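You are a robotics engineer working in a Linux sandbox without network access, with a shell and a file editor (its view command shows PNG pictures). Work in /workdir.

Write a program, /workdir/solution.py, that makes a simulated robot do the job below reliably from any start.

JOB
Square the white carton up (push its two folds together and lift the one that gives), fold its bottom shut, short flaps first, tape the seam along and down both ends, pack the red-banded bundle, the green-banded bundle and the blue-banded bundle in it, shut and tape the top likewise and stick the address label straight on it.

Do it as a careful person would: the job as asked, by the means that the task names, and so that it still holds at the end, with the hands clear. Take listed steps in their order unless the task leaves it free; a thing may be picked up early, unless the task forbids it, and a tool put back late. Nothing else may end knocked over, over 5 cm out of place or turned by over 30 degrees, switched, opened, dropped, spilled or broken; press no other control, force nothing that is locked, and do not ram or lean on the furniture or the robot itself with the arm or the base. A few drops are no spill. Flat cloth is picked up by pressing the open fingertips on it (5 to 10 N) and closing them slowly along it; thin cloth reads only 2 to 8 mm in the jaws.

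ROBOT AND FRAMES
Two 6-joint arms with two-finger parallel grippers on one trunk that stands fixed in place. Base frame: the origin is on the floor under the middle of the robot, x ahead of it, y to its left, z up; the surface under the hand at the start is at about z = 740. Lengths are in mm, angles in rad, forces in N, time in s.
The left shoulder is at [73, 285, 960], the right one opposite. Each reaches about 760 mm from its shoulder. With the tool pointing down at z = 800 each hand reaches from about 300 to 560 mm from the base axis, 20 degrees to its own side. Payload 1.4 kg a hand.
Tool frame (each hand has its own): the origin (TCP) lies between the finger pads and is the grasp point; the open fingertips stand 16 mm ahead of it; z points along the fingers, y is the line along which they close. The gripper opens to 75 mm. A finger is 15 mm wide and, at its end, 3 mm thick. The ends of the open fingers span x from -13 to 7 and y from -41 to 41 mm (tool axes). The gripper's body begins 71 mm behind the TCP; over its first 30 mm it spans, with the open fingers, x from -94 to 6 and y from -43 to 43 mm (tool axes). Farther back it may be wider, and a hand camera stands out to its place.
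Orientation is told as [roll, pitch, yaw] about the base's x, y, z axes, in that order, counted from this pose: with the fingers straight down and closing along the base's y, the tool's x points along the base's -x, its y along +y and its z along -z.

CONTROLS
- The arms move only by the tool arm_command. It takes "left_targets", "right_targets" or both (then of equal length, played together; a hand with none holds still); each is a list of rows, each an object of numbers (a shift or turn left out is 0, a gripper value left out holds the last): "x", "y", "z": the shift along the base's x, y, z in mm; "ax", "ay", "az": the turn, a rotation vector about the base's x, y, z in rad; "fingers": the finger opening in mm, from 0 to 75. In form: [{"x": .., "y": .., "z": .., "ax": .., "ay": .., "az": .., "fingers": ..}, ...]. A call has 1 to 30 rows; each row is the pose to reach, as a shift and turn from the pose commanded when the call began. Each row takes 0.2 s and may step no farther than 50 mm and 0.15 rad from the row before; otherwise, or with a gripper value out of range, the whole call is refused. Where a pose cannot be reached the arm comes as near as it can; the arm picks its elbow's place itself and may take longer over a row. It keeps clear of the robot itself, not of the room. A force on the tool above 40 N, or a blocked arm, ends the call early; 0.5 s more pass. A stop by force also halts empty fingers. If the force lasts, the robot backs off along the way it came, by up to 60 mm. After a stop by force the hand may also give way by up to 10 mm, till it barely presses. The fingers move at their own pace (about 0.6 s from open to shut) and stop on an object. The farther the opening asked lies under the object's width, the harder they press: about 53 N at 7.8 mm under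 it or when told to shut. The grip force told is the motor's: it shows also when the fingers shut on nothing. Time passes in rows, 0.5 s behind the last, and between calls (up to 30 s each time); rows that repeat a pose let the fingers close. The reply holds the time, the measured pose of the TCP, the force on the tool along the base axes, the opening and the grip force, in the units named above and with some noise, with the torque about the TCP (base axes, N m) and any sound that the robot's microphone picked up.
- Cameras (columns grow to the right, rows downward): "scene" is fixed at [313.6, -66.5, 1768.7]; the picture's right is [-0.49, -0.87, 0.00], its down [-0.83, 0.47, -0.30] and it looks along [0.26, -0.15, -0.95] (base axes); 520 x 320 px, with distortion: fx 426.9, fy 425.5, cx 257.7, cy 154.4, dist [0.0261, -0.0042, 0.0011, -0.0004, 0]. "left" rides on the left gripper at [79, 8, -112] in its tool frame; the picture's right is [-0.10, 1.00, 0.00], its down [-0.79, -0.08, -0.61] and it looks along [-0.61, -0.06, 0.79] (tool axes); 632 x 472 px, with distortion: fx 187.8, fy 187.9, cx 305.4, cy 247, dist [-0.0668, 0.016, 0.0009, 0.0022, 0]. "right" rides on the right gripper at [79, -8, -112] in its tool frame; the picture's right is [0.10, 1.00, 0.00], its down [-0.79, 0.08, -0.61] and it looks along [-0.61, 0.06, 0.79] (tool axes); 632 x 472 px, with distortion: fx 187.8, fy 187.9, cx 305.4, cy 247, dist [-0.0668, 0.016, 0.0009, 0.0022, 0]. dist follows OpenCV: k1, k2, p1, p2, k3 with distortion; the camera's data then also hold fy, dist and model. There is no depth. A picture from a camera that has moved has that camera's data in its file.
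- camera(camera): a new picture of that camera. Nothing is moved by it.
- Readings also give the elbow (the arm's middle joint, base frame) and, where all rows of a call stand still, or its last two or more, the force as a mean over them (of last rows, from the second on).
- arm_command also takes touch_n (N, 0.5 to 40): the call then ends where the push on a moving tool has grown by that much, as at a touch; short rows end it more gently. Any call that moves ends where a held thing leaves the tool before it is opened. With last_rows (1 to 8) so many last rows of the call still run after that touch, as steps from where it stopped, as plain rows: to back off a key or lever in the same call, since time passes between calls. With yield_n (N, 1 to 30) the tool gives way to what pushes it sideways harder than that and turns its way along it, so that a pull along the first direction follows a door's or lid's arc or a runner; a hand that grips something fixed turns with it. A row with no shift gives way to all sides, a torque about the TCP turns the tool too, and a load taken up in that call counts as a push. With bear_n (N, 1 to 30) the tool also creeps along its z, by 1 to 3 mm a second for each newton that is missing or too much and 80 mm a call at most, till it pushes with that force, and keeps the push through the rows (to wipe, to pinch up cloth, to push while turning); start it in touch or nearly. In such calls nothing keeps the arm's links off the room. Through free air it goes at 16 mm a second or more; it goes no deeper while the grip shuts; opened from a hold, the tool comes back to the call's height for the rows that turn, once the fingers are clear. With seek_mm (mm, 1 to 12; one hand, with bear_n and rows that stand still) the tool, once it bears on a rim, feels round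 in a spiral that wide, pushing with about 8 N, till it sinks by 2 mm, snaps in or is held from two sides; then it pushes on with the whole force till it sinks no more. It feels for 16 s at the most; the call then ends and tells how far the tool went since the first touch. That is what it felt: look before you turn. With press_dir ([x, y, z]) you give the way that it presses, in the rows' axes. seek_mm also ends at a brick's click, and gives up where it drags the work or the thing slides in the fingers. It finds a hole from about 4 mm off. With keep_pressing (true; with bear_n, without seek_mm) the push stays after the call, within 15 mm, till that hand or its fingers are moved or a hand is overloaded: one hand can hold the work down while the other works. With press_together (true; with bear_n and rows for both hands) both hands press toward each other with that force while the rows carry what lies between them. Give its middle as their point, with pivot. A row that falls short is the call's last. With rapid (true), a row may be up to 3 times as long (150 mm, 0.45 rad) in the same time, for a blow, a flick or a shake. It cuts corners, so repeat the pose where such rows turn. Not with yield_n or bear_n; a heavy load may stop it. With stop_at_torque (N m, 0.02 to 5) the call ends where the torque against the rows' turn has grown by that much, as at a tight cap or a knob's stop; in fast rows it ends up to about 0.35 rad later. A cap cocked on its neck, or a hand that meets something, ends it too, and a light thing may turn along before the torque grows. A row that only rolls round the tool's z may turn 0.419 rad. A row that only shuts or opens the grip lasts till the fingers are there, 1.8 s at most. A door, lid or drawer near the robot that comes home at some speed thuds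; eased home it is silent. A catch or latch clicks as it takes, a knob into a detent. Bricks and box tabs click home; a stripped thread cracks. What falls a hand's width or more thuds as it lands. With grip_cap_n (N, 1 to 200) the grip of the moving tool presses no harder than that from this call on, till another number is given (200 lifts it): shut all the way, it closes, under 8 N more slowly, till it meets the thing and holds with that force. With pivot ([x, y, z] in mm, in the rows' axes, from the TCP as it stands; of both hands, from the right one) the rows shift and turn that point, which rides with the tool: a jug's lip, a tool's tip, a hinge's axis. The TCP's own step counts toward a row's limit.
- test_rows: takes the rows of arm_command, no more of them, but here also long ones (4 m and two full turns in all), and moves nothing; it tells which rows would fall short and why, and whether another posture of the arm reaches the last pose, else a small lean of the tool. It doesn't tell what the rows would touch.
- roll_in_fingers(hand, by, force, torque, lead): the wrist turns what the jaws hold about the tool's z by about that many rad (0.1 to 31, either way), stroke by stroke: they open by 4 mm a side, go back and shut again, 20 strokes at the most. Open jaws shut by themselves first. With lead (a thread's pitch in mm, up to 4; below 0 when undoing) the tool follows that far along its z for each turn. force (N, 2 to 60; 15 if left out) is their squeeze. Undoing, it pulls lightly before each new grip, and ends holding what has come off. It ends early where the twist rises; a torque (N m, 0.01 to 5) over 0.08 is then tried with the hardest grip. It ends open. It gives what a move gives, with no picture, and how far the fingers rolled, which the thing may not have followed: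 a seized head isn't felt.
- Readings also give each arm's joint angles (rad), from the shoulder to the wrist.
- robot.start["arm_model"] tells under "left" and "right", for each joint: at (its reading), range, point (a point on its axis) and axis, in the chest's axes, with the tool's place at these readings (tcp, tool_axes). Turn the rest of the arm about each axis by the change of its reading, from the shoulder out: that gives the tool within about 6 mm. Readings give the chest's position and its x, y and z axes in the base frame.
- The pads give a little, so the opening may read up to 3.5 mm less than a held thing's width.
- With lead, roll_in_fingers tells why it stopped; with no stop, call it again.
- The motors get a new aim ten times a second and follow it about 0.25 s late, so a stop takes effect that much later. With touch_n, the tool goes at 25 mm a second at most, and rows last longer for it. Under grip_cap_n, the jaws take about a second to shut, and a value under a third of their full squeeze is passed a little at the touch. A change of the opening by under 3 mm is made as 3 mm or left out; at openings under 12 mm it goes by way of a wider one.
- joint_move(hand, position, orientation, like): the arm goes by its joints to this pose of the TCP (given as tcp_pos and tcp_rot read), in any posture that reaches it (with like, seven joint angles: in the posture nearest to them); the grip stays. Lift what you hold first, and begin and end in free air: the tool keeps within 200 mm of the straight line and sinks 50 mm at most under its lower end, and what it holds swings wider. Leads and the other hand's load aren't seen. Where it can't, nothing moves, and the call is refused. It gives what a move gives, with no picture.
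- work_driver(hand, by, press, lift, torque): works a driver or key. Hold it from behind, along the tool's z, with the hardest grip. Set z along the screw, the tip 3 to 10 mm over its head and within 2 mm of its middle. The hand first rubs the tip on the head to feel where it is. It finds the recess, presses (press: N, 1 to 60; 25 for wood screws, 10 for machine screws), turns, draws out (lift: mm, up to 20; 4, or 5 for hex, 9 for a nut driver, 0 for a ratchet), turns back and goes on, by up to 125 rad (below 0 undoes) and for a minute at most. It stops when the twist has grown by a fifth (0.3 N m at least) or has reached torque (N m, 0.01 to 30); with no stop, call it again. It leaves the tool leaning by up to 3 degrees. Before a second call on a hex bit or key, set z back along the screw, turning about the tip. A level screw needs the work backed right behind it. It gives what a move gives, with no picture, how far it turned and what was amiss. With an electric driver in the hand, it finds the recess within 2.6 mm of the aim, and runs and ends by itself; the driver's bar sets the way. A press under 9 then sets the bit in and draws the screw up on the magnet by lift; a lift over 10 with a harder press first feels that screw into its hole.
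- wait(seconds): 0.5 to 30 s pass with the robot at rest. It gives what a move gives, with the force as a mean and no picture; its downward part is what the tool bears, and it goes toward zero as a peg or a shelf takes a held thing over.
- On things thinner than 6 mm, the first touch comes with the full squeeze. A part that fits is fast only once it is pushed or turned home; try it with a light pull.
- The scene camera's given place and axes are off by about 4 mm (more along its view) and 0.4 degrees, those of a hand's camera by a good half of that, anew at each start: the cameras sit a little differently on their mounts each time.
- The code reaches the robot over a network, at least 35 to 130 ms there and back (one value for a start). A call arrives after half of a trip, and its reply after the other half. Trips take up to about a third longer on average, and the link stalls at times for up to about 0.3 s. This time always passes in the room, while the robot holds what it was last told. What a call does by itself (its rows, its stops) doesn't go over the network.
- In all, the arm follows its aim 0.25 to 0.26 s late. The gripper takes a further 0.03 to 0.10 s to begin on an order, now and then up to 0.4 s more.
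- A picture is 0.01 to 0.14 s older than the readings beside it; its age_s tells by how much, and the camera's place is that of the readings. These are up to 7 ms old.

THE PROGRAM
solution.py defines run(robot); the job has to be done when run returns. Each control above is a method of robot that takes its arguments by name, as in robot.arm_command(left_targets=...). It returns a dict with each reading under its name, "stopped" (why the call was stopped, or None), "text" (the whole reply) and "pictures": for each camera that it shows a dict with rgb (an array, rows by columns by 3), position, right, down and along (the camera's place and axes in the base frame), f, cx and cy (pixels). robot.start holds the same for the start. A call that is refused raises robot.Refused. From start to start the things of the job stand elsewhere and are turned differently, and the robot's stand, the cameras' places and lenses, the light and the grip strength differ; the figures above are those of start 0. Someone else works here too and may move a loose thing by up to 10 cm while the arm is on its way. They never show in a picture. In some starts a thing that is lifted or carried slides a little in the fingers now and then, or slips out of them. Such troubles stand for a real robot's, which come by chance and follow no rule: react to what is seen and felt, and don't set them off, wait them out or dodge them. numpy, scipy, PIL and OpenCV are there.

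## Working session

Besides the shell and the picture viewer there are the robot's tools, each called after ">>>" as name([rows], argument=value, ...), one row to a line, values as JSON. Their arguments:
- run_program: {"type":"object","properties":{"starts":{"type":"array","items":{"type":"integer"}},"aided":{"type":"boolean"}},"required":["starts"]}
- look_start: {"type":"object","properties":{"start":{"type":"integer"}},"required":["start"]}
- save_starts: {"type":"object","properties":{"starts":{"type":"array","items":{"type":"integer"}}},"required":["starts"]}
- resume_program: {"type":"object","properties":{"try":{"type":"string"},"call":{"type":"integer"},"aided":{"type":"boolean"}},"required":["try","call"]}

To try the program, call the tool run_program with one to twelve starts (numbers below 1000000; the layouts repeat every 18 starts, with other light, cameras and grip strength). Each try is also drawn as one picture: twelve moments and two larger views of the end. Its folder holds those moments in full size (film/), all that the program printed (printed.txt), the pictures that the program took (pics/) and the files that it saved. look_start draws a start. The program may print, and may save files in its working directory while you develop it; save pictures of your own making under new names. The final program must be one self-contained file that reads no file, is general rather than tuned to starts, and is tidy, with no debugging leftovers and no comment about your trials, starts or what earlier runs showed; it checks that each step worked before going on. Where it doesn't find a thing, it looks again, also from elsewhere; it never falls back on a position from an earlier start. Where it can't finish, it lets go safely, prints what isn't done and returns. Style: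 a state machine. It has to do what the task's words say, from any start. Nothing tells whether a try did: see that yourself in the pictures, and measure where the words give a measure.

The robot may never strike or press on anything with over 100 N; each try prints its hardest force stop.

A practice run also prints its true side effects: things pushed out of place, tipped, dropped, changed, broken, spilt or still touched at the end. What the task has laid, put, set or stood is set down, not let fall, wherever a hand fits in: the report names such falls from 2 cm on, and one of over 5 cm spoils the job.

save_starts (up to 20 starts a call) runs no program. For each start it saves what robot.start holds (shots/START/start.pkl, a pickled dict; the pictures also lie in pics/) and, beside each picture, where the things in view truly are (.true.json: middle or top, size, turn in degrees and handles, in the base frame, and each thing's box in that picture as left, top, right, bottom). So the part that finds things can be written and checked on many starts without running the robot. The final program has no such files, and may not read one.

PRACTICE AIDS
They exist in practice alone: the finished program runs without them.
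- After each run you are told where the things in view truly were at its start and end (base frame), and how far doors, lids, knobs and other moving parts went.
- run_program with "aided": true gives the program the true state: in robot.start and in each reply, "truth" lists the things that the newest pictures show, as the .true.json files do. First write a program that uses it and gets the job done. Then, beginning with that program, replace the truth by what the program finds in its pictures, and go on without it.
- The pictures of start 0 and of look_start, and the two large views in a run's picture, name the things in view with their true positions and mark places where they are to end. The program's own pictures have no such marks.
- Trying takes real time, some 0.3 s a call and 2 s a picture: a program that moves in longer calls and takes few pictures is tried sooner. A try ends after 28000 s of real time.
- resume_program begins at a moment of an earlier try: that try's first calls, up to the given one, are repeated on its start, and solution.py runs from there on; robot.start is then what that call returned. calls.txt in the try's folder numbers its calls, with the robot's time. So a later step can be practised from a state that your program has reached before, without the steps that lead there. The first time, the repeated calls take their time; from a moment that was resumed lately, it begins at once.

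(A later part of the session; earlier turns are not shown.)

```bash
cd /workdir && cat src/b_body.py
```

```text
# ---------------------------------------------------------------- moving

SHELF_TOP = 856.0
SHELF = block(Pose(), (-130, -390, 835), (145, 390, SHELF_TOP))
TRUNK = block(Pose(), (-130, -390, 835), (145, 390, 900))       # what the robot keeps its links out of
MAST = block(Pose(), (-125, -45, 900), (-35, 45, 1800))
ROW_MM, ROW_RAD = 46.0, 0.135
NEAR_TIP = np.clip(20 + 0.3 * hand_balls(0)[:, 2], 0, None)     # room that the fingers need not keep at work


def all_turns(directions=200, rolls=12):
    """Orientations spread evenly over all that there are."""
    k = np.arange(directions) + 0.5
    up, around = 1 - 2 * k / directions, k * math.pi * (3 - math.sqrt(5))
    ring = np.sqrt(1 - up ** 2)
    frames = np.array([axes(z, x=X) for z in np.column_stack([ring * np.cos(around), ring * np.sin(around), up])])
    return (frames[:, None] @ about(Z, np.arange(rolls) * 2 * math.pi / rolls)).reshape(-1, 3, 3)


TURNS = all_turns()


def padded(radii):
    """The radii of an arm's balls with the room that the robot keeps between its arms' links."""
    return radii + np.where(radii >= 35, 24, np.where(radii >= 19, 14, 4))


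class Step:
    """Where the tool is to be, the force that it is to exert at a point of it, and the opening."""

    def __init__(self, pose, push=None, fingers=None, point=TIP, moment=(0, 0, 0)):
        self.pose, self.push, self.fingers, self.point, self.moment = pose, push, fingers, point, moment


class Body:
    """Both arms, moved in terms of where the tools truly are."""

    def __init__(self, robot):
        self.robot = robot
        self.left, self.right = Arm('left'), Arm('right')
        self.arms = (self.left, self.right)
        self.things = {}
        self.random = np.random.default_rng(1)
        self.note(robot.start)
        for arm in self.arms:
            arm.fingers = min(arm.opening, 75.0)
            self.rebase(arm)

    def other(self, arm):
        return self.right if arm is self.left else self.left

    def note(self, reply):
        for arm in self.arms:
            if arm.name + '_tcp_pos' in reply:
                R = Rotation.from_euler('xyz', reply[arm.name + '_tcp_rot']).as_matrix() @ READ_UPRIGHT
                arm.read = Pose(reply[arm.name + '_tcp_pos'], R)
                arm.q = arm.joints(arm.read)[0]
                arm.force = np.array(reply[arm.name + '_contact_force'], float)
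                arm.opening, arm.squeeze = reply[arm.name + '_opening'], reply[arm.name + '_grasp_force']
        return reply

    def rebase(self, arm):
        """Takes the pose as read for the commanded one, as the robot does after a stop."""
        arm.sent, arm.trim = arm.read, np.zeros(6)
        arm.aim = Step(arm.true_pose())

    def command(self, arm, step):
        """The joint command that brings about a step."""
        q, room = arm.reach(step.pose)
        if room < -0.03:
            raise Failed(f'the {arm.name} arm cannot reach {np.round(step.pose.p)}')
        return arm.order(q, 0.0 if step.push is None else arm.torques(q, step.push, step.point, step.moment))

    def play(self, paths, **options):
        """Sends rows of (joint command, opening), 30 to a call. Gives the reason of a stop, or None."""
        rows = {arm: [(arm.sent, None)] for arm in paths}
        for k in range(max(map(len, paths.values()))):
            aims = {arm: path[min(k, len(path) - 1)] for arm, path in paths.items()}
            legs = {arm: (rows[arm][-1][0], arm.tool(np.clip(q, LOW, HIGH))) for arm, (q, _) in aims.items()}
            count = max(1, math.ceil(max(np.max(np.divide(a.gap(b), (49, 0.147))) for a, b in legs.values())))
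            for arm, (a, b) in legs.items():
                rows[arm] += [(a.toward(b, (n + 1) / count), aims[arm][1]) for n in range(count)]
        for first in range(1, len(rows[arm]), 30):
            targets = {}
            for arm, own in rows.items():
                targets[arm.name + '_targets'] = [arm.row(*aim) for aim in own[first:first + 30]]
                arm.sent = own[first:first + 30][-1][0]
            reply = self.note(self.robot.arm_command(**targets, **options))
            stopped = reply['stopped'] or next((key for key in reply if 'out of reach' in key), None)
            if stopped:
                for arm in paths:
                    self.rebase(arm)
            for arm in paths:
                if arm.opening < 0.7 * arm.held:
                    arm.hold()
                    raise Failed(f'something has slipped from the {arm.name} hand')
            if stopped:
                return stopped
        return None

    def follow(self, steps, speed=120.0, **options):
        """Takes one or both tools along straight lines through their steps, in time with each other."""
        paths = {arm: [] for arm in steps}
        before = {arm: (arm.aim.pose, arm.joints(arm.sent)[0]) for arm in steps}
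        for k in range(max(map(len, steps.values()))):
            legs, count = {}, 1
            for arm, own in steps.items():
                step = own[min(k, len(own) - 1)]
                (start, q0), q1 = before[arm], self.command(arm, step)
                legs[arm] = (start, step, q0 - arm.reach(start)[0], q1 - arm.reach(step.pose)[0])
                for mm, rad in (start.gap(step.pose), arm.tool(q0).gap(arm.tool(q1))):
                    count = max(count, math.ceil(max(mm, 200 * rad) / min(0.2 * speed, 40)),
                                math.ceil(rad / 0.12))
                before[arm] = (step.pose, q1)
            for arm, (start, step, extra0, extra1) in legs.items():
                for part in np.arange(1, count + 1) / count:
                    q = arm.reach(start.toward(step.pose, part))[0]
                    paths[arm].append((q + extra0 + part * (extra1 - extra0), step.fingers))
        for arm, own in steps.items():
            arm.aim = own[-1]
        return self.play(paths, **options)

    def move(self, arm, pose, fingers=None, push=None, point=TIP, speed=120.0, **options):
        return self.follow({arm: [Step(pose, push, fingers, point)]}, speed, **options)

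    def shift(self, arm, by, **options):
        return self.move(arm, arm.aim.pose + by, **options)

    def grip(self, arm, fingers, **options):
        """Opens or shuts the fingers where they are, and gives the opening reached."""
        if fingers > 0:
            arm.hold()
        self.play({arm: [(arm.joints(arm.sent)[0], fingers)] * 2}, **options)
        return arm.opening

    def settle(self, arm, within=0.8, tries=3):
        """Works off what joint friction leaves between the aim and the tool, in free air."""
        for _ in range(tries):
            now = arm.true_pose()
            if norm(now.at(TIP) - arm.aim.pose.at(TIP)) < within:
                break
            arm.trim = np.clip(arm.trim + arm.reach(arm.aim.pose)[0] - arm.reach(now)[0], -0.04, 0.04)
            self.follow({arm: [arm.aim]})

    # ------------------------------------------------------------ finding a way

    def clearance(self, arm, q, opening=None, load=None, ignore=(), other_q=None, touching=False):
        """The least distance of the arm at readings q from the table, the things and the other arm."""
        centres, radii = arm.balls(q, opening, load)
        if touching:
            radii[8:8 + len(NEAR_TIP)] -= NEAR_TIP
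        least = (centres[..., 2] - radii).min(-1) - TABLE
        for name, thing in self.things.items():
            if not name.startswith(tuple(ignore)):
                least = np.minimum(least, (thing.distance(centres) - radii).min(-1))
        outer = np.arange(len(radii)) > 2
        for part, which, room in ((SHELF, outer, radii), (MAST, outer, padded(radii) - 8),
                                  (TRUNK, outer & (radii >= 19), radii + 12)):
            least = np.minimum(least, (part.distance(centres[..., which, :]) - room[which]).min(-1))
        if 'arm' not in ignore:
            other = self.other(arm)
            places = [other.q, other.joints(other.sent)[0]] if other_q is None else other_q
            spots, sizes = other.balls(np.reshape(places, (-1, 6)))
            spots, sizes = spots.reshape(-1, 3), np.tile(padded(sizes), len(spots))
            d = (centres ** 2).sum(-1)[..., None] + (spots ** 2).sum(-1) - 2 * centres @ spots.T
            least = np.minimum(least, (np.sqrt(np.maximum(d, 0)) - sizes - padded(radii)[:, None]).min((-1, -2)))
        own = norm(centres[..., 8:, None, :] - centres[..., None, :5, :]) - radii[8:, None] - (70, 70, 52, 28, 24)
        shoulder = norm(centres[..., 8:, :] - arm.base) - radii[8:] - 75
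        return np.minimum(least, np.minimum(own.min((-1, -2)), shoulder.min(-1)))

    def rate(self, arm, poses, **options):
        """Scores an array of poses by their room to the joint limits and to things; below 0 is unfit."""
        q, room = arm.reach(poses)
        score = np.minimum(room / 0.15, 1)
        fit = room > 0
        if fit.any():
            parts = np.array_split(q[fit], fit.sum() // 300 + 1)
            free = np.concatenate([self.clearance(arm, part, **options) for part in parts])
            score[fit] = np.minimum(score[fit], free / 20)
        return score

    def fitness(self, arm, spot, turns=TURNS, point=TIP, **options):
        """Scores the orientations in which a point of the tool could be at a spot."""
        return self.rate(arm, Pose(spot - turns @ point, turns), touching=True, **options)

    @staticmethod
    def sequence(scores, turns=TURNS, stiff=0.5):
        """The orientations, one for each array of scores, that score best and differ least."""
        fit = [np.flatnonzero(score > max(score.max() - 0.6, -0.5)) for score in scores]
        if not all(map(len, fit)):
            raise Failed('no posture fits')
        cost, came = (1 - scores[0][fit[0]]) ** 2, []
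        for score, before, now in zip(scores[1:], fit, fit[1:]):
            apart = (3 - turns[now].reshape(-1, 9) @ turns[before].reshape(-1, 9).T)    # about the angle squared
            total = cost + stiff * apart * (1 + 4 * apart)
            came.append(total.argmin(1))
            cost = total.min(1) + (1 - score[now]) ** 2
        path = [int(cost.argmin())]
        for back in came[::-1]:
            path.append(back[path[-1]])
        chosen = [among[k] for among, k in zip(fit, path[::-1])]
        return turns[chosen], min(score[k] for score, k in zip(scores, chosen))

    def way(self, arm, goal, margin, ignore, barred):
        """Corners of a free path in joint space from the arm's aim to the goal, shunning barred postures."""
        start = arm.reach(arm.aim.pose)[0]
        ends = np.array([start, goal])
        at_ends = np.minimum(self.clearance(arm, ends, ignore=ignore) - 1, margin)
        lever = np.array([550, 550, 420, 260, 190, 120])
        least_out = min(arm.outreach(ends).min() - 20, 110)

        def free(a, b):
            q = np.linspace(a, b, int(np.abs(b - a) @ lever / 14) + 2)
            away = norm((q[:, None] - ends) * lever)
            need = np.minimum(margin, (at_ends + 0.12 * away).min(-1))
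            if any((norm((q - one) * lever) < np.minimum(away.min(-1), 110)).any() for one in barred):
                return False
            return (arm.outreach(q) >= least_out).all() and all(
                (self.clearance(arm, q[k::4], ignore=ignore) >= need[k::4]).all() for k in range(min(4, len(q))))

        if free(start, goal):
            return [start, goal]
        trees = [[(start, None)], [(goal, None)]]
        for k in range(1500):
            spread = 0.25 + k / 500
            target = np.clip(start + self.random.random() * (goal - start) + self.random.normal(0, spread, 6),
                             LOW + 0.05, HIGH - 0.05)
            target[0] = np.clip(target[0], ends[:, 0].min() - 0.5, ends[:, 0].max() + 0.5)
            joined = []
            for tree in (trees if k % 2 else trees[::-1]):
                near = int(norm((np.array([node[0] for node in tree]) - target) * lever).argmin())
                if not joined:
                    target = tree[near][0] + (target - tree[near][0]) * min(
                        1.0, 160 / norm((target - tree[near][0]) * lever))
                if not free(tree[near][0], target):
                    break
                tree.append((target, near))
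                joined.append(tree)
            if len(joined) == 2:
                halves = []
                for tree in trees:
                    index, half = len(tree) - 1, []
                    while index is not None:
                        half.append(tree[index][0])
                        index = tree[index][1]
                    halves.append(half)
                path = halves[0][::-1] + halves[1][1:]
                for _ in range(40):
                    i, j = sorted(self.random.integers(0, len(path) - 1, 2))
                    a, b = (path[n] + self.random.random() * (path[n + 1] - path[n]) for n in (i, j))
                    if i < j and free(a, b):
                        path[i + 1:j + 1] = [a, b]
                return path
        raise Failed(f'no free way for the {arm.name} arm')

    def travel(self, arm, pose, fingers=None, margin=18.0, ignore=(), pace=1.0):
        """Goes to a pose through free air, around whatever is known to be in the way."""
        goal, room = arm.reach(pose)
        if room < -0.01:
            raise Failed(f'the {arm.name} arm cannot reach {np.round(pose.p)}')
        barred = []
        for _ in range(3):
            corners = self.way(arm, goal, margin + 12 * len(barred), ignore, barred)
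            dense = np.vstack([np.linspace(a, b, int(np.abs(b - a).max() / 0.004) + 2)
                               for a, b in zip(corners, corners[1:])])
            if not self.run_along(arm, dense, fingers, pace):
                arm.aim = Step(pose)
                return
            barred.append(arm.q)
            reached = int(norm(dense - arm.q).argmin())
            self.run_along(arm, dense[max(reached - 45, 0):reached + 1][::-1], None, pace)
        raise Failed(f'the {arm.name} arm is stopped on its way')

    def run_along(self, arm, dense, fingers, pace):
        """Plays a densely given path in joint space, easing in and out."""
        tools = arm.tool(np.vstack([dense[:1], dense]))
        angles = norm(turn_of(tools.R[1:] @ np.swapaxes(tools.R[:-1], -1, -2)))
        rows = np.cumsum(np.maximum(norm(np.diff(tools.p, axis=0)) / ROW_MM, angles / ROW_RAD)) / pace
        marks = np.linspace(0, rows[-1], math.ceil(rows[-1]) + 1)
        marks = np.r_[marks[min(1, len(marks) - 1)] / 2, marks[1:-1], max(rows[-1] - 0.2, 0), rows[-1]]
        arm.trim, arm.aim = np.zeros(6), Step(arm.true_pose(dense[-1]))
        path = [dense[min(np.searchsorted(rows, mark), len(dense) - 1)] for mark in np.sort(marks)]
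        return self.play({arm: [(arm.order(q), fingers) for q in path]})
```

```bash
cd /workdir && cat src/c_see.py src/d_carton.py src/e_things.py src/f_job.py
```

```text
# ---------------------------------------------------------------- seeing

def whiteness(rgb):
    return rgb.min(-1) / 80


def hues(rgb):
    """How much redder, and how much bluer, than green each pixel is."""
    logs = np.log(rgb + 10)
    return logs[..., 0] - logs[..., 1], logs[..., 2] - logs[..., 1]


def unlettered(values):
    """Fills in the thin white lettering on a coloured ground."""
    return cv2.morphologyEx(values, cv2.MORPH_CLOSE, np.ones((5, 5)))


def redness(rgb):
    red, blue = hues(rgb)
    return unlettered(np.maximum(red + 0.35 * np.minimum(blue, 0), 0.15))


def greenness(rgb):
    red, blue = hues(rgb)
    return unlettered(1.5 * np.maximum(-red - np.maximum(blue, 0), -0.1))


def blueness(rgb):
    return unlettered(np.maximum(-warmth(rgb), -0.2))


def warmth(rgb):
    red, blue = hues(rgb)
    return red - blue


def middle(values):
    """The median of those values that are known; NaN if there are too few."""
    values = np.ravel(values)
    return np.median(values[np.isfinite(values)]) if np.isfinite(values).sum() > 2 else np.nan


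def mount_of(arm, picture):
    """The camera's pose in the tool frame."""
    return arm.read.inverse() @ Pose(picture['position'], axes(picture['along'], x=np.array(picture['right'])))


class Shot:
    """A picture from a hand's camera, freed of its distortion, with the robot itself blanked out."""

    def __init__(self, body, arm, picture):
        self.arm, self.bent, self.mount, self.layers = arm, arm.bent(), mount_of(arm, picture), {}
        lens = np.array([[picture['f'], 0, picture['cx']], [0, picture['fy'], picture['cy']], [0, 0, 1]])
        self.lens = lens + [[0, 0, 24], [0, 0, 16], [0, 0, 0]]
        height, width = picture['rgb'].shape[:2]
        self.size = (width + 48, height + 32)
        u, v = cv2.initUndistortRectifyMap(lens, np.array(picture['dist'], float), None, self.lens, self.size,
                                           cv2.CV_32FC1)
        self.rgb = cv2.remap(picture['rgb'], u, v, cv2.INTER_CUBIC, borderMode=cv2.BORDER_REPLICATE)
        self.blank = (u < 2) | (u > width - 3) | (v < 2) | (v > height - 3) | self.robot_in_view(body)
        self.blank[[0, -1]] = self.blank[:, [0, -1]] = True

    def robot_in_view(self, body):
        camera = self.camera()
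        rows, columns = (np.arange(1.5, n, 4) for n in self.size[::-1])
        rays = unit(grid(rows, columns, [1])[:, [1, 0, 2]] @ np.linalg.inv(self.lens).T)
        covered = np.zeros(len(rays), bool)
        for arm in body.arms:
            centres, radii = arm.balls(arm.q, arm.opening)
            centres, radii = camera.local(centres), radii + (4 if arm is self.arm else 10)
            apart = norm(centres)
            far = apart > radii + 26
            covered |= (rays @ centres[far].T > np.sqrt(apart[far] ** 2 - radii[far] ** 2)).any(-1)
        return cv2.resize(covered.reshape(len(rows), -1).astype(np.uint8), self.size) > 0

    def camera(self, errors=None):
        errors = self.arm.errors if errors is None else errors
        return (self.arm.true_pose(self.bent, errors) @ self.mount).nudged(errors[9:])

    def pixels(self, local):
        """Pixels of points in the camera's frame; those behind it come out far outside the picture."""
        depth = np.maximum(local[..., 2:], 1e-3)
        return local[..., :2] / depth * np.diag(self.lens)[:2] + self.lens[:2, 2]

    def layer(self, colour, blur):
        """A measure of colour at each pixel; NaN where the picture is blank."""
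        if (colour, blur) not in self.layers:
            values = colour(cv2.GaussianBlur(self.rgb.astype(np.float32), (0, 0), 0.6))
            self.layers[colour, blur] = np.where(self.blank, np.nan, cv2.GaussianBlur(values, (0, 0), blur or 0.1))
        return self.layers[colour, blur]

    def pick(self, colour, pixels, blur=1):
        u, v = (np.clip(pixels[..., k] + 0.5, 0, self.size[k] - 1).astype(np.int32) for k in (0, 1))
        return self.layer(colour, blur)[v, u]

    def colour_at(self, colour, points, blocks=()):
        """The colour at which points show; NaN where they are hidden."""
        camera = self.camera()
        values = self.pick(colour, self.pixels(camera.local(points)))
        for thing in (SHELF, *blocks):
            values[thing.hides(camera.p, points)] = np.nan
        return values

    def trace(self, outline, camera):
        """Where the points of an outline show, and the outward normals of their edges in the picture."""
        at, ahead, beside = (self.pixels(camera.local(outline.points + d)) for d in (0, outline.along, outline.out))
        normal = unit((ahead - at)[:, ::-1] * [1, -1] + 1e-9)
        return at, normal * np.sign(((beside - at) * normal).sum(-1))[:, None]

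    def edges(self, outline, camera, radius, blocks=()):
        """Seeks the steepest fall of colour across an outline, within a radius in pixels.

        Gives the numbers of the points for which one is found, its pixels and normals, and how many were in view.
        """
        at, normal = self.trace(outline, camera)
        shown = outline.faces(camera.p) & np.isfinite(self.pick(outline.colour, at, 0))
        for thing in (SHELF, *blocks):
            shown &= ~thing.hides(camera.p, outline.points)
        index, steps = np.flatnonzero(shown), span(radius + 0.75, 0.25)
        line = at[index, None] + steps[:, None] * normal[index, None]
        values = map_coordinates(self.layer(outline.colour, 0), [line[..., 1], line[..., 0]], order=1, cval=np.nan)
        fall, steps = np.nan_to_num(values[:, :-6] - values[:, 6:]), steps[3:-3]
        peak, top = fall.argmax(1), fall.max(1)
        weight = np.clip(fall - 0.7 * top[:, None], 0, None) * (np.abs(steps - steps[peak][:, None]) < 2)
        found = at[index] + ((weight * steps).sum(1) / (weight.sum(1) + 1e-9))[:, None] * normal[index]
        good = (top > 0.14) & (peak > 0) & (peak < len(steps) - 1)
        return index[good], found[good], normal[index[good]], len(index)


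class Outline:
    """Points on the edges at which a colour falls off.

    Each comes with the way along its edge, the way out of its face, that face's normal, and the normal of
    a like face across the edge (or zero), which has to be turned away for the edge to show.
    """

    def __init__(self, colour, rows):
        self.colour, self.rows = colour, np.reshape(rows, (-1, 5, 3))
        self.points, self.along, self.out, self.face, self.across = self.rows.transpose(1, 0, 2)

    def __add__(self, other):
        return Outline(self.colour, np.vstack([self.rows, other.rows]))

    def __getitem__(self, index):
        return Outline(self.colour, self.rows[index])

    def at(self, pose):
        rows = self.rows @ pose.R.T
        rows[:, 0] += pose.p
        return Outline(self.colour, rows)

    def faces(self, eye):
        """Which points are turned so that they show from an eye (or an array of eyes)."""
        return ((eye @ self.face.T > (self.points * self.face).sum(-1))
                & (eye @ self.across.T <= (self.points * self.across).sum(-1)))


def edge(a, b, out, face=Z, across=(0, 0, 0), spacing=5.0):
    """The rows of an outline for one straight edge."""
    a, b = np.array(a, float), np.array(b, float)
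    count = max(1, round(norm(b - a) / spacing) - 1)
    return [(a + (b - a) * (k + 1) / (count + 1), unit(b - a), out, face, across) for k in range(count)]


def rectangle(low, high, z, spacing=5.0):
    """The rows of an outline for a level rectangle."""
    (x0, y0), (x1, y1) = low, high
    return [row for a, b, out in (((x0, y0), (x1, y0), -Y), ((x1, y0), (x1, y1), X), ((x1, y1), (x0, y1), Y),
                                  ((x0, y1), (x0, y0), -X)) for row in edge((*a, z), (*b, z), out, spacing=spacing)]


def support(shots, outline, poses, gap):
    """How much the colour falls across an outline, from a gap inside to a gap outside, at each of the poses."""
    total = np.zeros(len(poses.p))
    pairs = np.vstack([outline.points - gap * outline.out, outline.points + gap * outline.out])
    for shot in shots:
        seen = shot.camera().inverse() @ poses
        blur = int(np.clip(0.6 * gap * shot.lens[0, 0] / np.median(norm(seen.at(pairs.mean(0)))), 1, 5))
        for part in np.array_split(np.arange(len(total)), len(total) * len(pairs) // 200000 + 1):
            inner, outer = np.split(shot.pick(outline.colour, shot.pixels(seen[part].at(pairs)), blur), 2, -1)
            shown = outline.faces(seen[part].inverse().p)
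            total[part] += np.nansum(np.clip(inner - outer, -0.4, 0.7) * shown, -1)
    return total


def search(shots, outline, pose, reach, swing, step):
    """The pose with the most support for an outline, within a reach (x, y) and a swing (degrees) of a first one."""
    per_mm = 1.3 / DEG / norm(outline.points[:, :2]).max()
    changes = grid(*(span(r, step) for r in np.broadcast_to(reach, 2)), span(swing, step * per_mm))
    thinned = outline[np.unique(np.linspace(0, len(outline.points) - 1, max(40, 2000000 // len(changes))).astype(int))]
    scores = support(shots, thinned, slid(pose, changes), 0.8 * step)
    while step > 2.5:
        step /= 2
        near = grid(*[(-step, 0, step)] * 3) * [1, 1, per_mm * (swing > 0)]
        changes = np.unique(np.round((changes[np.argsort(-scores)[:16], None] + near).reshape(-1, 3), 3), axis=0)
        scores = support(shots, outline, slid(pose, changes), max(step, 2.5))
    return slid(pose, changes[scores.argmax()])


def fit(shots, model, spread, blocks=(), radii=(5, 3, 2)):
    """Fits the unknowns of a model, which gives an outline for them, to the edges in pictures.

    Gives the unknowns, their doubt, and the part of the outline in view that lies on an edge.
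    """
    x, cameras = np.zeros(len(spread)), [shot.camera() for shot in shots]
    for radius in radii:
        outline = model(x)
        marks = [shot.edges(outline, camera, radius, blocks) for shot, camera in zip(shots, cameras)]

        def misfit(unknowns):
            points = model(unknowns).points
            return np.concatenate([((shot.pixels(camera.local(points[index])) - found) * normal).sum(-1)
                                   for shot, camera, (index, found, normal, _) in zip(shots, cameras, marks)])

        x, doubt = solve(misfit, x, spread, max(0.6, radius / 5), 4)
    return x, doubt, (np.abs(misfit(x)) < 1.3).sum() / max(sum(mark[3] for mark in marks), 20)


def locate(shots, outline, pose, reach, swing, step, blocks=()):
    """Seeks a rigid thing that keeps its height. Gives its pose and how much of it was found, 0 if too little."""
    pose = search(shots, outline, pose, reach, swing, step)
    x, doubt, part = fit(shots, lambda change: outline.at(slid(pose, change)), (8, 8, 6), blocks)
    return slid(pose, x), part * (doubt.max() < 2)


def sighting(shot, outline):
    """Lays an outline on a picture whose camera may be some degrees off; gives the edges found, or None."""
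    camera = shot.camera()
    change = grid([0], [0], [0], span(7.2, 1.2), span(7.2, 1.2), span(5, 2.5))
    turned = Pose(camera.p, camera.R @ turn(change[:, 3:] * DEG))
    change = change[support([shot], outline[::2], camera @ turned.inverse(), 5).argmax()]
    for radius in (8, 5, 3, 2):
        index, found, normal, shown = shot.edges(outline, camera.nudged(change), radius)
        if len(index) < max(40, 0.45 * shown):
            return None

        def misfit(x):
            return ((shot.pixels(camera.nudged(x).local(outline.points[index])) - found) * normal).sum(-1)

        change = solve(misfit, change, [15] * 3 + [4] * 3, max(0.4, radius / 6), 4)[0]
    return (shot, index, found, normal) if np.median(np.abs(misfit(change))) < 0.5 else None


def calibrate(sightings, outline, pose):
    """Finds the errors of the arms, and the pose of a thing on the table, from its outline in many pictures."""
    arms = list({shot.arm: None for shot, *_ in sightings})

    def misfit(x):
        points, parts = slid(pose, x[:3]).at(outline.points), []
        for shot, index, found, normal in sightings:
            camera = shot.camera(x[3:].reshape(-1, 15)[arms.index(shot.arm)])
            parts.append(((shot.pixels(camera.local(points[index[::2]])) - found[::2]) * normal[::2]).sum(-1))
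        return np.concatenate(parts)

    spread = np.array([40, 40, 8] + ([1.5] * 6 + [12, 4, 2] + [2.5] * 3 + [0.2] * 3) * len(arms)) / 1.5
    x = solve(misfit, np.zeros(len(spread)), spread, 0.4, 9)[0]
    for arm, errors in zip(arms, x[3:].reshape(-1, 15)):
        arm.errors = errors
    return slid(pose, x[:3]), np.median(np.abs(misfit(x)))


# ---------------------------------------------------------------- the carton

HALF = np.array([110.0, 75.0, 50.5])    # inner half sizes; x along the seam, z toward the top flaps
BOARD, FLAP = 3.0, 77.0
SIDES = {'left': -X, 'right': X, 'front': -Y, 'back': Y}
SHORT, LONG = ('left', 'right'), ('front', 'back')
TOP, BOTTOM = 1, -1


def half_width(side):
    return HALF[1] if side in SHORT else HALF[0]


class Carton:
    """The opened carton: its pose, how far it is out of square, and how far each flap is folded in."""

    def __init__(self, pose, skew=0.0, angles=None):
        self.pose, self.skew = pose, skew
        self.angles = {(side, end): 0.0 for side in SIDES for end in (TOP, BOTTOM)} | (angles or {})

    def at(self, pose):
        return Carton(pose, self.skew, self.angles)

    def folded(self, angles):
        return Carton(self.pose, self.skew, self.angles | angles)

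    def turned_over(self):
        """The same carton with the names of its ends, and of its front and back, exchanged."""
        across = {'front': 'back', 'back': 'front'}
        angles = {(across.get(side, side), -end): angle for (side, end), angle in self.angles.items()}
        return Carton(self.pose @ Pose(R=about(X, math.pi)), -self.skew, angles)

    def wall(self, side, end=TOP):
        """The frame in the middle of a wall's inner face: y toward one end, z outward."""
        n, leaning = SIDES[side], about(Z, self.skew) @ SIDES[side]
        middle, out = (n * HALF[0], leaning) if side in SHORT else (leaning * HALF[1], n)
        return self.pose @ Pose(middle, axes(out, y=end * Z))

    def flap(self, side, end, angle=None):
        """The frame in the middle of a flap's crease: y toward its free edge, z out of its outer face."""
        angle = self.angles[side, end] if angle is None else angle
        return self.wall(side, end) @ Pose([0, 46.5 if side in SHORT else 50.5, 0], about(X, -angle))

    def blocks(self):
        parts = {}
        for side in SIDES:
            width = half_width(side)
            parts[f'carton {side} wall'] = block(self.wall(side), (-width, -50.5, 0), (width, 50.5, BOARD))
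            for end in (TOP, BOTTOM):
                parts[f'carton {side} flap {end}'] = block(self.flap(side, end), (3 - width, 0, 0), (width - 3, FLAP, BOARD))
        return parts


# ---------------------------------------------------------------- the other things

def flat_outline():
    """The upper faces of the flat carton's flaps; x runs from its left fold to the right, y to its top."""
    def corner(x, y):
        return x, y, 6.3 + 5.2 * min(x + 185, 150) / 150

    rows = []
    for side in (1, -1):
        for x0, x1, end in ((-183, -38, 123.5), (-32.4, 183, 127.2)):
            rows += edge(corner(x0, side * end), corner(x1, side * end), side * Y)
            rows += edge(corner(x0, side * 51), corner(x0, side * end), -X)
            rows += edge(corner(x1, side * 51), corner(x1, side * end), X)
    return Outline(whiteness, rows)


FLAT = flat_outline()


def band_rows(x=18.5, y=28.0, z=32.5):
    """The band round a bundle, which lies along x."""
    rows = []
    for s in (1, -1):
        rows += edge((s * x, -y, z), (s * x, y, z), s * X, spacing=4)
        for height, out, face, across in ((z, s * Y, Z, s * Y), (z, Z, s * Y, Z), (0, -Z, s * Y, 0 * Z)):
            rows += edge((-x, s * y, height), (x, s * y, height), out, face, across, 4)
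        for end in (1, -1):
            rows += edge((end * x, s * y, 0), (end * x, s * y, z), end * X, s * Y, spacing=4)
    return rows


BANDS = {'red': Outline(redness, band_rows()), 'green': Outline(greenness, band_rows()),
         'blue': Outline(blueness, band_rows())}


def gun_outline():
    """The red hub and handle of the tape gun, which lies on its side; x runs from the handle to the hub."""
    ways = about(Z, np.arange(36) * 10 * DEG)
    rows = [(37 * R[:, 0] + 26 * Z, R[:, 1], R[:, 0], Z, 0 * Z) for R in ways]
    rows += edge((-192, -35, 14), (-192, -13, 14), -X, Z, -X)
    for y, out in ((-35, -Y), (-13, Y)):
        rows += edge((-192, y, 14), (-64, y, 14), out, Z, out, 6)
        rows += edge((-192, y, -14), (-64, y, -14), -Z, out, spacing=6)
    return Outline(redness, rows)


GUN, GUN_HEIGHT = gun_outline(), TABLE + 29
LABEL, LABEL_HEIGHT = Outline(whiteness, rectangle((-38, -57), (38, 57), 0)), TABLE + 75    # -y is its free end
LEAN = Pose(2 * Z, about(X, 59.2 * DEG))    # the leaflet's sheet, from the middle of its lower edge
LEAFLET = Outline(whiteness, edge((-210, 0, 0), (210, 0, 0), -Y, spacing=10)
                  + edge((-210, 0, 0), (-210, 190, 0), -X, spacing=10)
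                  + edge((210, 0, 0), (210, 190, 0), X, spacing=10)).at(LEAN)
TABLE_SIDE = Outline(warmth, edge((0, -250, 0), (0, 350, 0), -X, spacing=10))
BUNDLE = np.array([98.0, 55.0, 34.0])


def locate_bundle(shots, colour, pose, reach):
    """A bundle's pose near a first one, or None."""
    band = BANDS[colour]
    found, part = locate(shots, band, pose, reach, 90, 9)
    inner, outer = (middle([shot.colour_at(band.colour, found.at(grid((-x, x), span(22, 11), [32.5]))) for shot in shots])
                    for x in (14, 34))
    return slid(found, (0, 0, 180 * (found.R[:, 0] @ pose.R[:, 0] < 0))) if part > 0.35 and inner > outer + 0.12 else None


def bundle_block(pose):
    return block(pose, BUNDLE * [-0.5, -0.5, 0], BUNDLE * [0.5, 0.5, 1])


def gun_blocks(pose):
    return {'gun body': block(pose, (-60, -75, -29), (125, 58, 29)),
            'gun handle': block(pose, (-195, -38, -29), (-60, -10, 15))}


# ---------------------------------------------------------------- the robot at its job

class Job(Body):
    """The robot, with what it knows of the things of its job."""

    def __init__(self, robot):
        super().__init__(robot)
        self.table = self.flat = self.carton = self.gun = self.label = None
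        self.bundles = {}

    def note_bundle(self, colour, pose):
        self.bundles[colour], self.things['bundle ' + colour] = pose, bundle_block(pose)

    def note_gun(self, pose):
        self.gun = pose
        self.things |= gun_blocks(pose)

    def note_label(self, pose):
        self.label, self.things['label feeder'] = pose, block(pose, (-60, -33, -75), (60, 85, 3))

    def note_flat(self, pose):
        self.flat, self.things['carton'] = pose, block(pose, (-185, -127, 0), (185, 127, 12))

    def note_carton(self, carton):
        self.carton = carton
        self.things |= carton.blocks()

    def table_room(self, points, ignore, overhang=10):
        """How far sets of points keep from the things on the table and, less strictly, from its edges."""
        least = (self.table.local(points)[..., :2] + [0, overhang]).min(-1)
        for name, thing in self.things.items():
            if not name.startswith(ignore):
                least = np.minimum(least, thing.distance(points))
        return least.min(-1)

    def rest(self, arm):
        """Draws an arm back over its own base."""
        pose = arm.tool([0.25 if arm is self.left else -0.55, -0.25, 1.45, 1.35, math.pi / 2, 0])
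        if max(np.multiply(arm.aim.pose.gap(pose), (1, 100))) > 25:
            self.travel(arm, pose)

    def shot(self, arm):
        picture = self.note(self.robot.camera(camera=arm.name))['pictures'][arm.name]
        arm.mount = mount_of(arm, picture)
        return Shot(self, arm, picture)

    def in_view(self, arm, poses, points):
        """The part of some points that a hand's camera would see, for an array of tool poses."""
        cameras = poses @ arm.mount
        eyes = cameras.p[:, None]
        rays, length = unit(points - eyes), norm(points - eyes)
        local = rays @ cameras.R
        seen = (np.abs(local[..., :2]) < [1.45, 1.15] * local[..., 2:]).all(-1)
        for one in self.arms:
            centres, radii = one.balls(one.reach(poses)[0] if one is arm else one.q)
            apart = norm(centres - eyes)[:, None]
            behind = rays @ np.swapaxes(centres - eyes, -1, -2) > np.sqrt(np.abs(apart ** 2 - (radii + 6) ** 2))
            seen &= ~(behind & (apart > radii + 26) & (apart < length[..., None] + radii)).any(-1)
        for thing in (SHELF, *self.things.values()):
            seen &= ~thing.hides(eyes, points)
        return seen.mean(-1)

    def viewpoints(self, arm, points, distances, heights=(0.55, 1.0), count=6000):
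        """Free tool poses that look at some points from a range of distances and of heights (sines).

        Gives them with their fitness and the part of the points in view.
        """
        turns = Rotation.from_quat(self.random.normal(size=(count, 4))).as_matrix()
        sights = (turns @ unit([-0.15, 0, 1] + self.random.normal(0, (0.1, 0.25, 0), (count, 3)))[..., None])[..., 0]
        eyes = points.mean(0) - self.random.uniform(*distances, (count, 1)) * sights
        poses = Pose(eyes - turns @ arm.mount.p, turns)
        poses = poses[(heights[0] < -sights[:, 2]) & (-sights[:, 2] < heights[1]) & (arm.reach(poses)[1] > 0.1)]
        fitness = self.rate(arm, poses)
        if not (fitness > 0.6).any():
            raise Failed(f'the {arm.name} arm finds no place to look from')
        return poses[fitness > 0.6], fitness[fitness > 0.6], self.in_view(arm, poses[fitness > 0.6], points)

    def look_from(self, arm, points, distances=(200, 330), heights=(0.6, 1.0)):
        """Takes a picture of some points from a good place, the nearer to where the arm is the better."""
        poses, fitness, part = self.viewpoints(arm, points, distances, heights)
        effort = np.abs(arm.reach(poses)[0] - arm.q).max(-1)
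        self.travel(arm, poses[(part + 0.3 * fitness - 0.12 * effort).argmax()])
        return self.shot(arm)

    def nearer_arm(self, point):
        return self.left if point[1] > 0 else self.right
```

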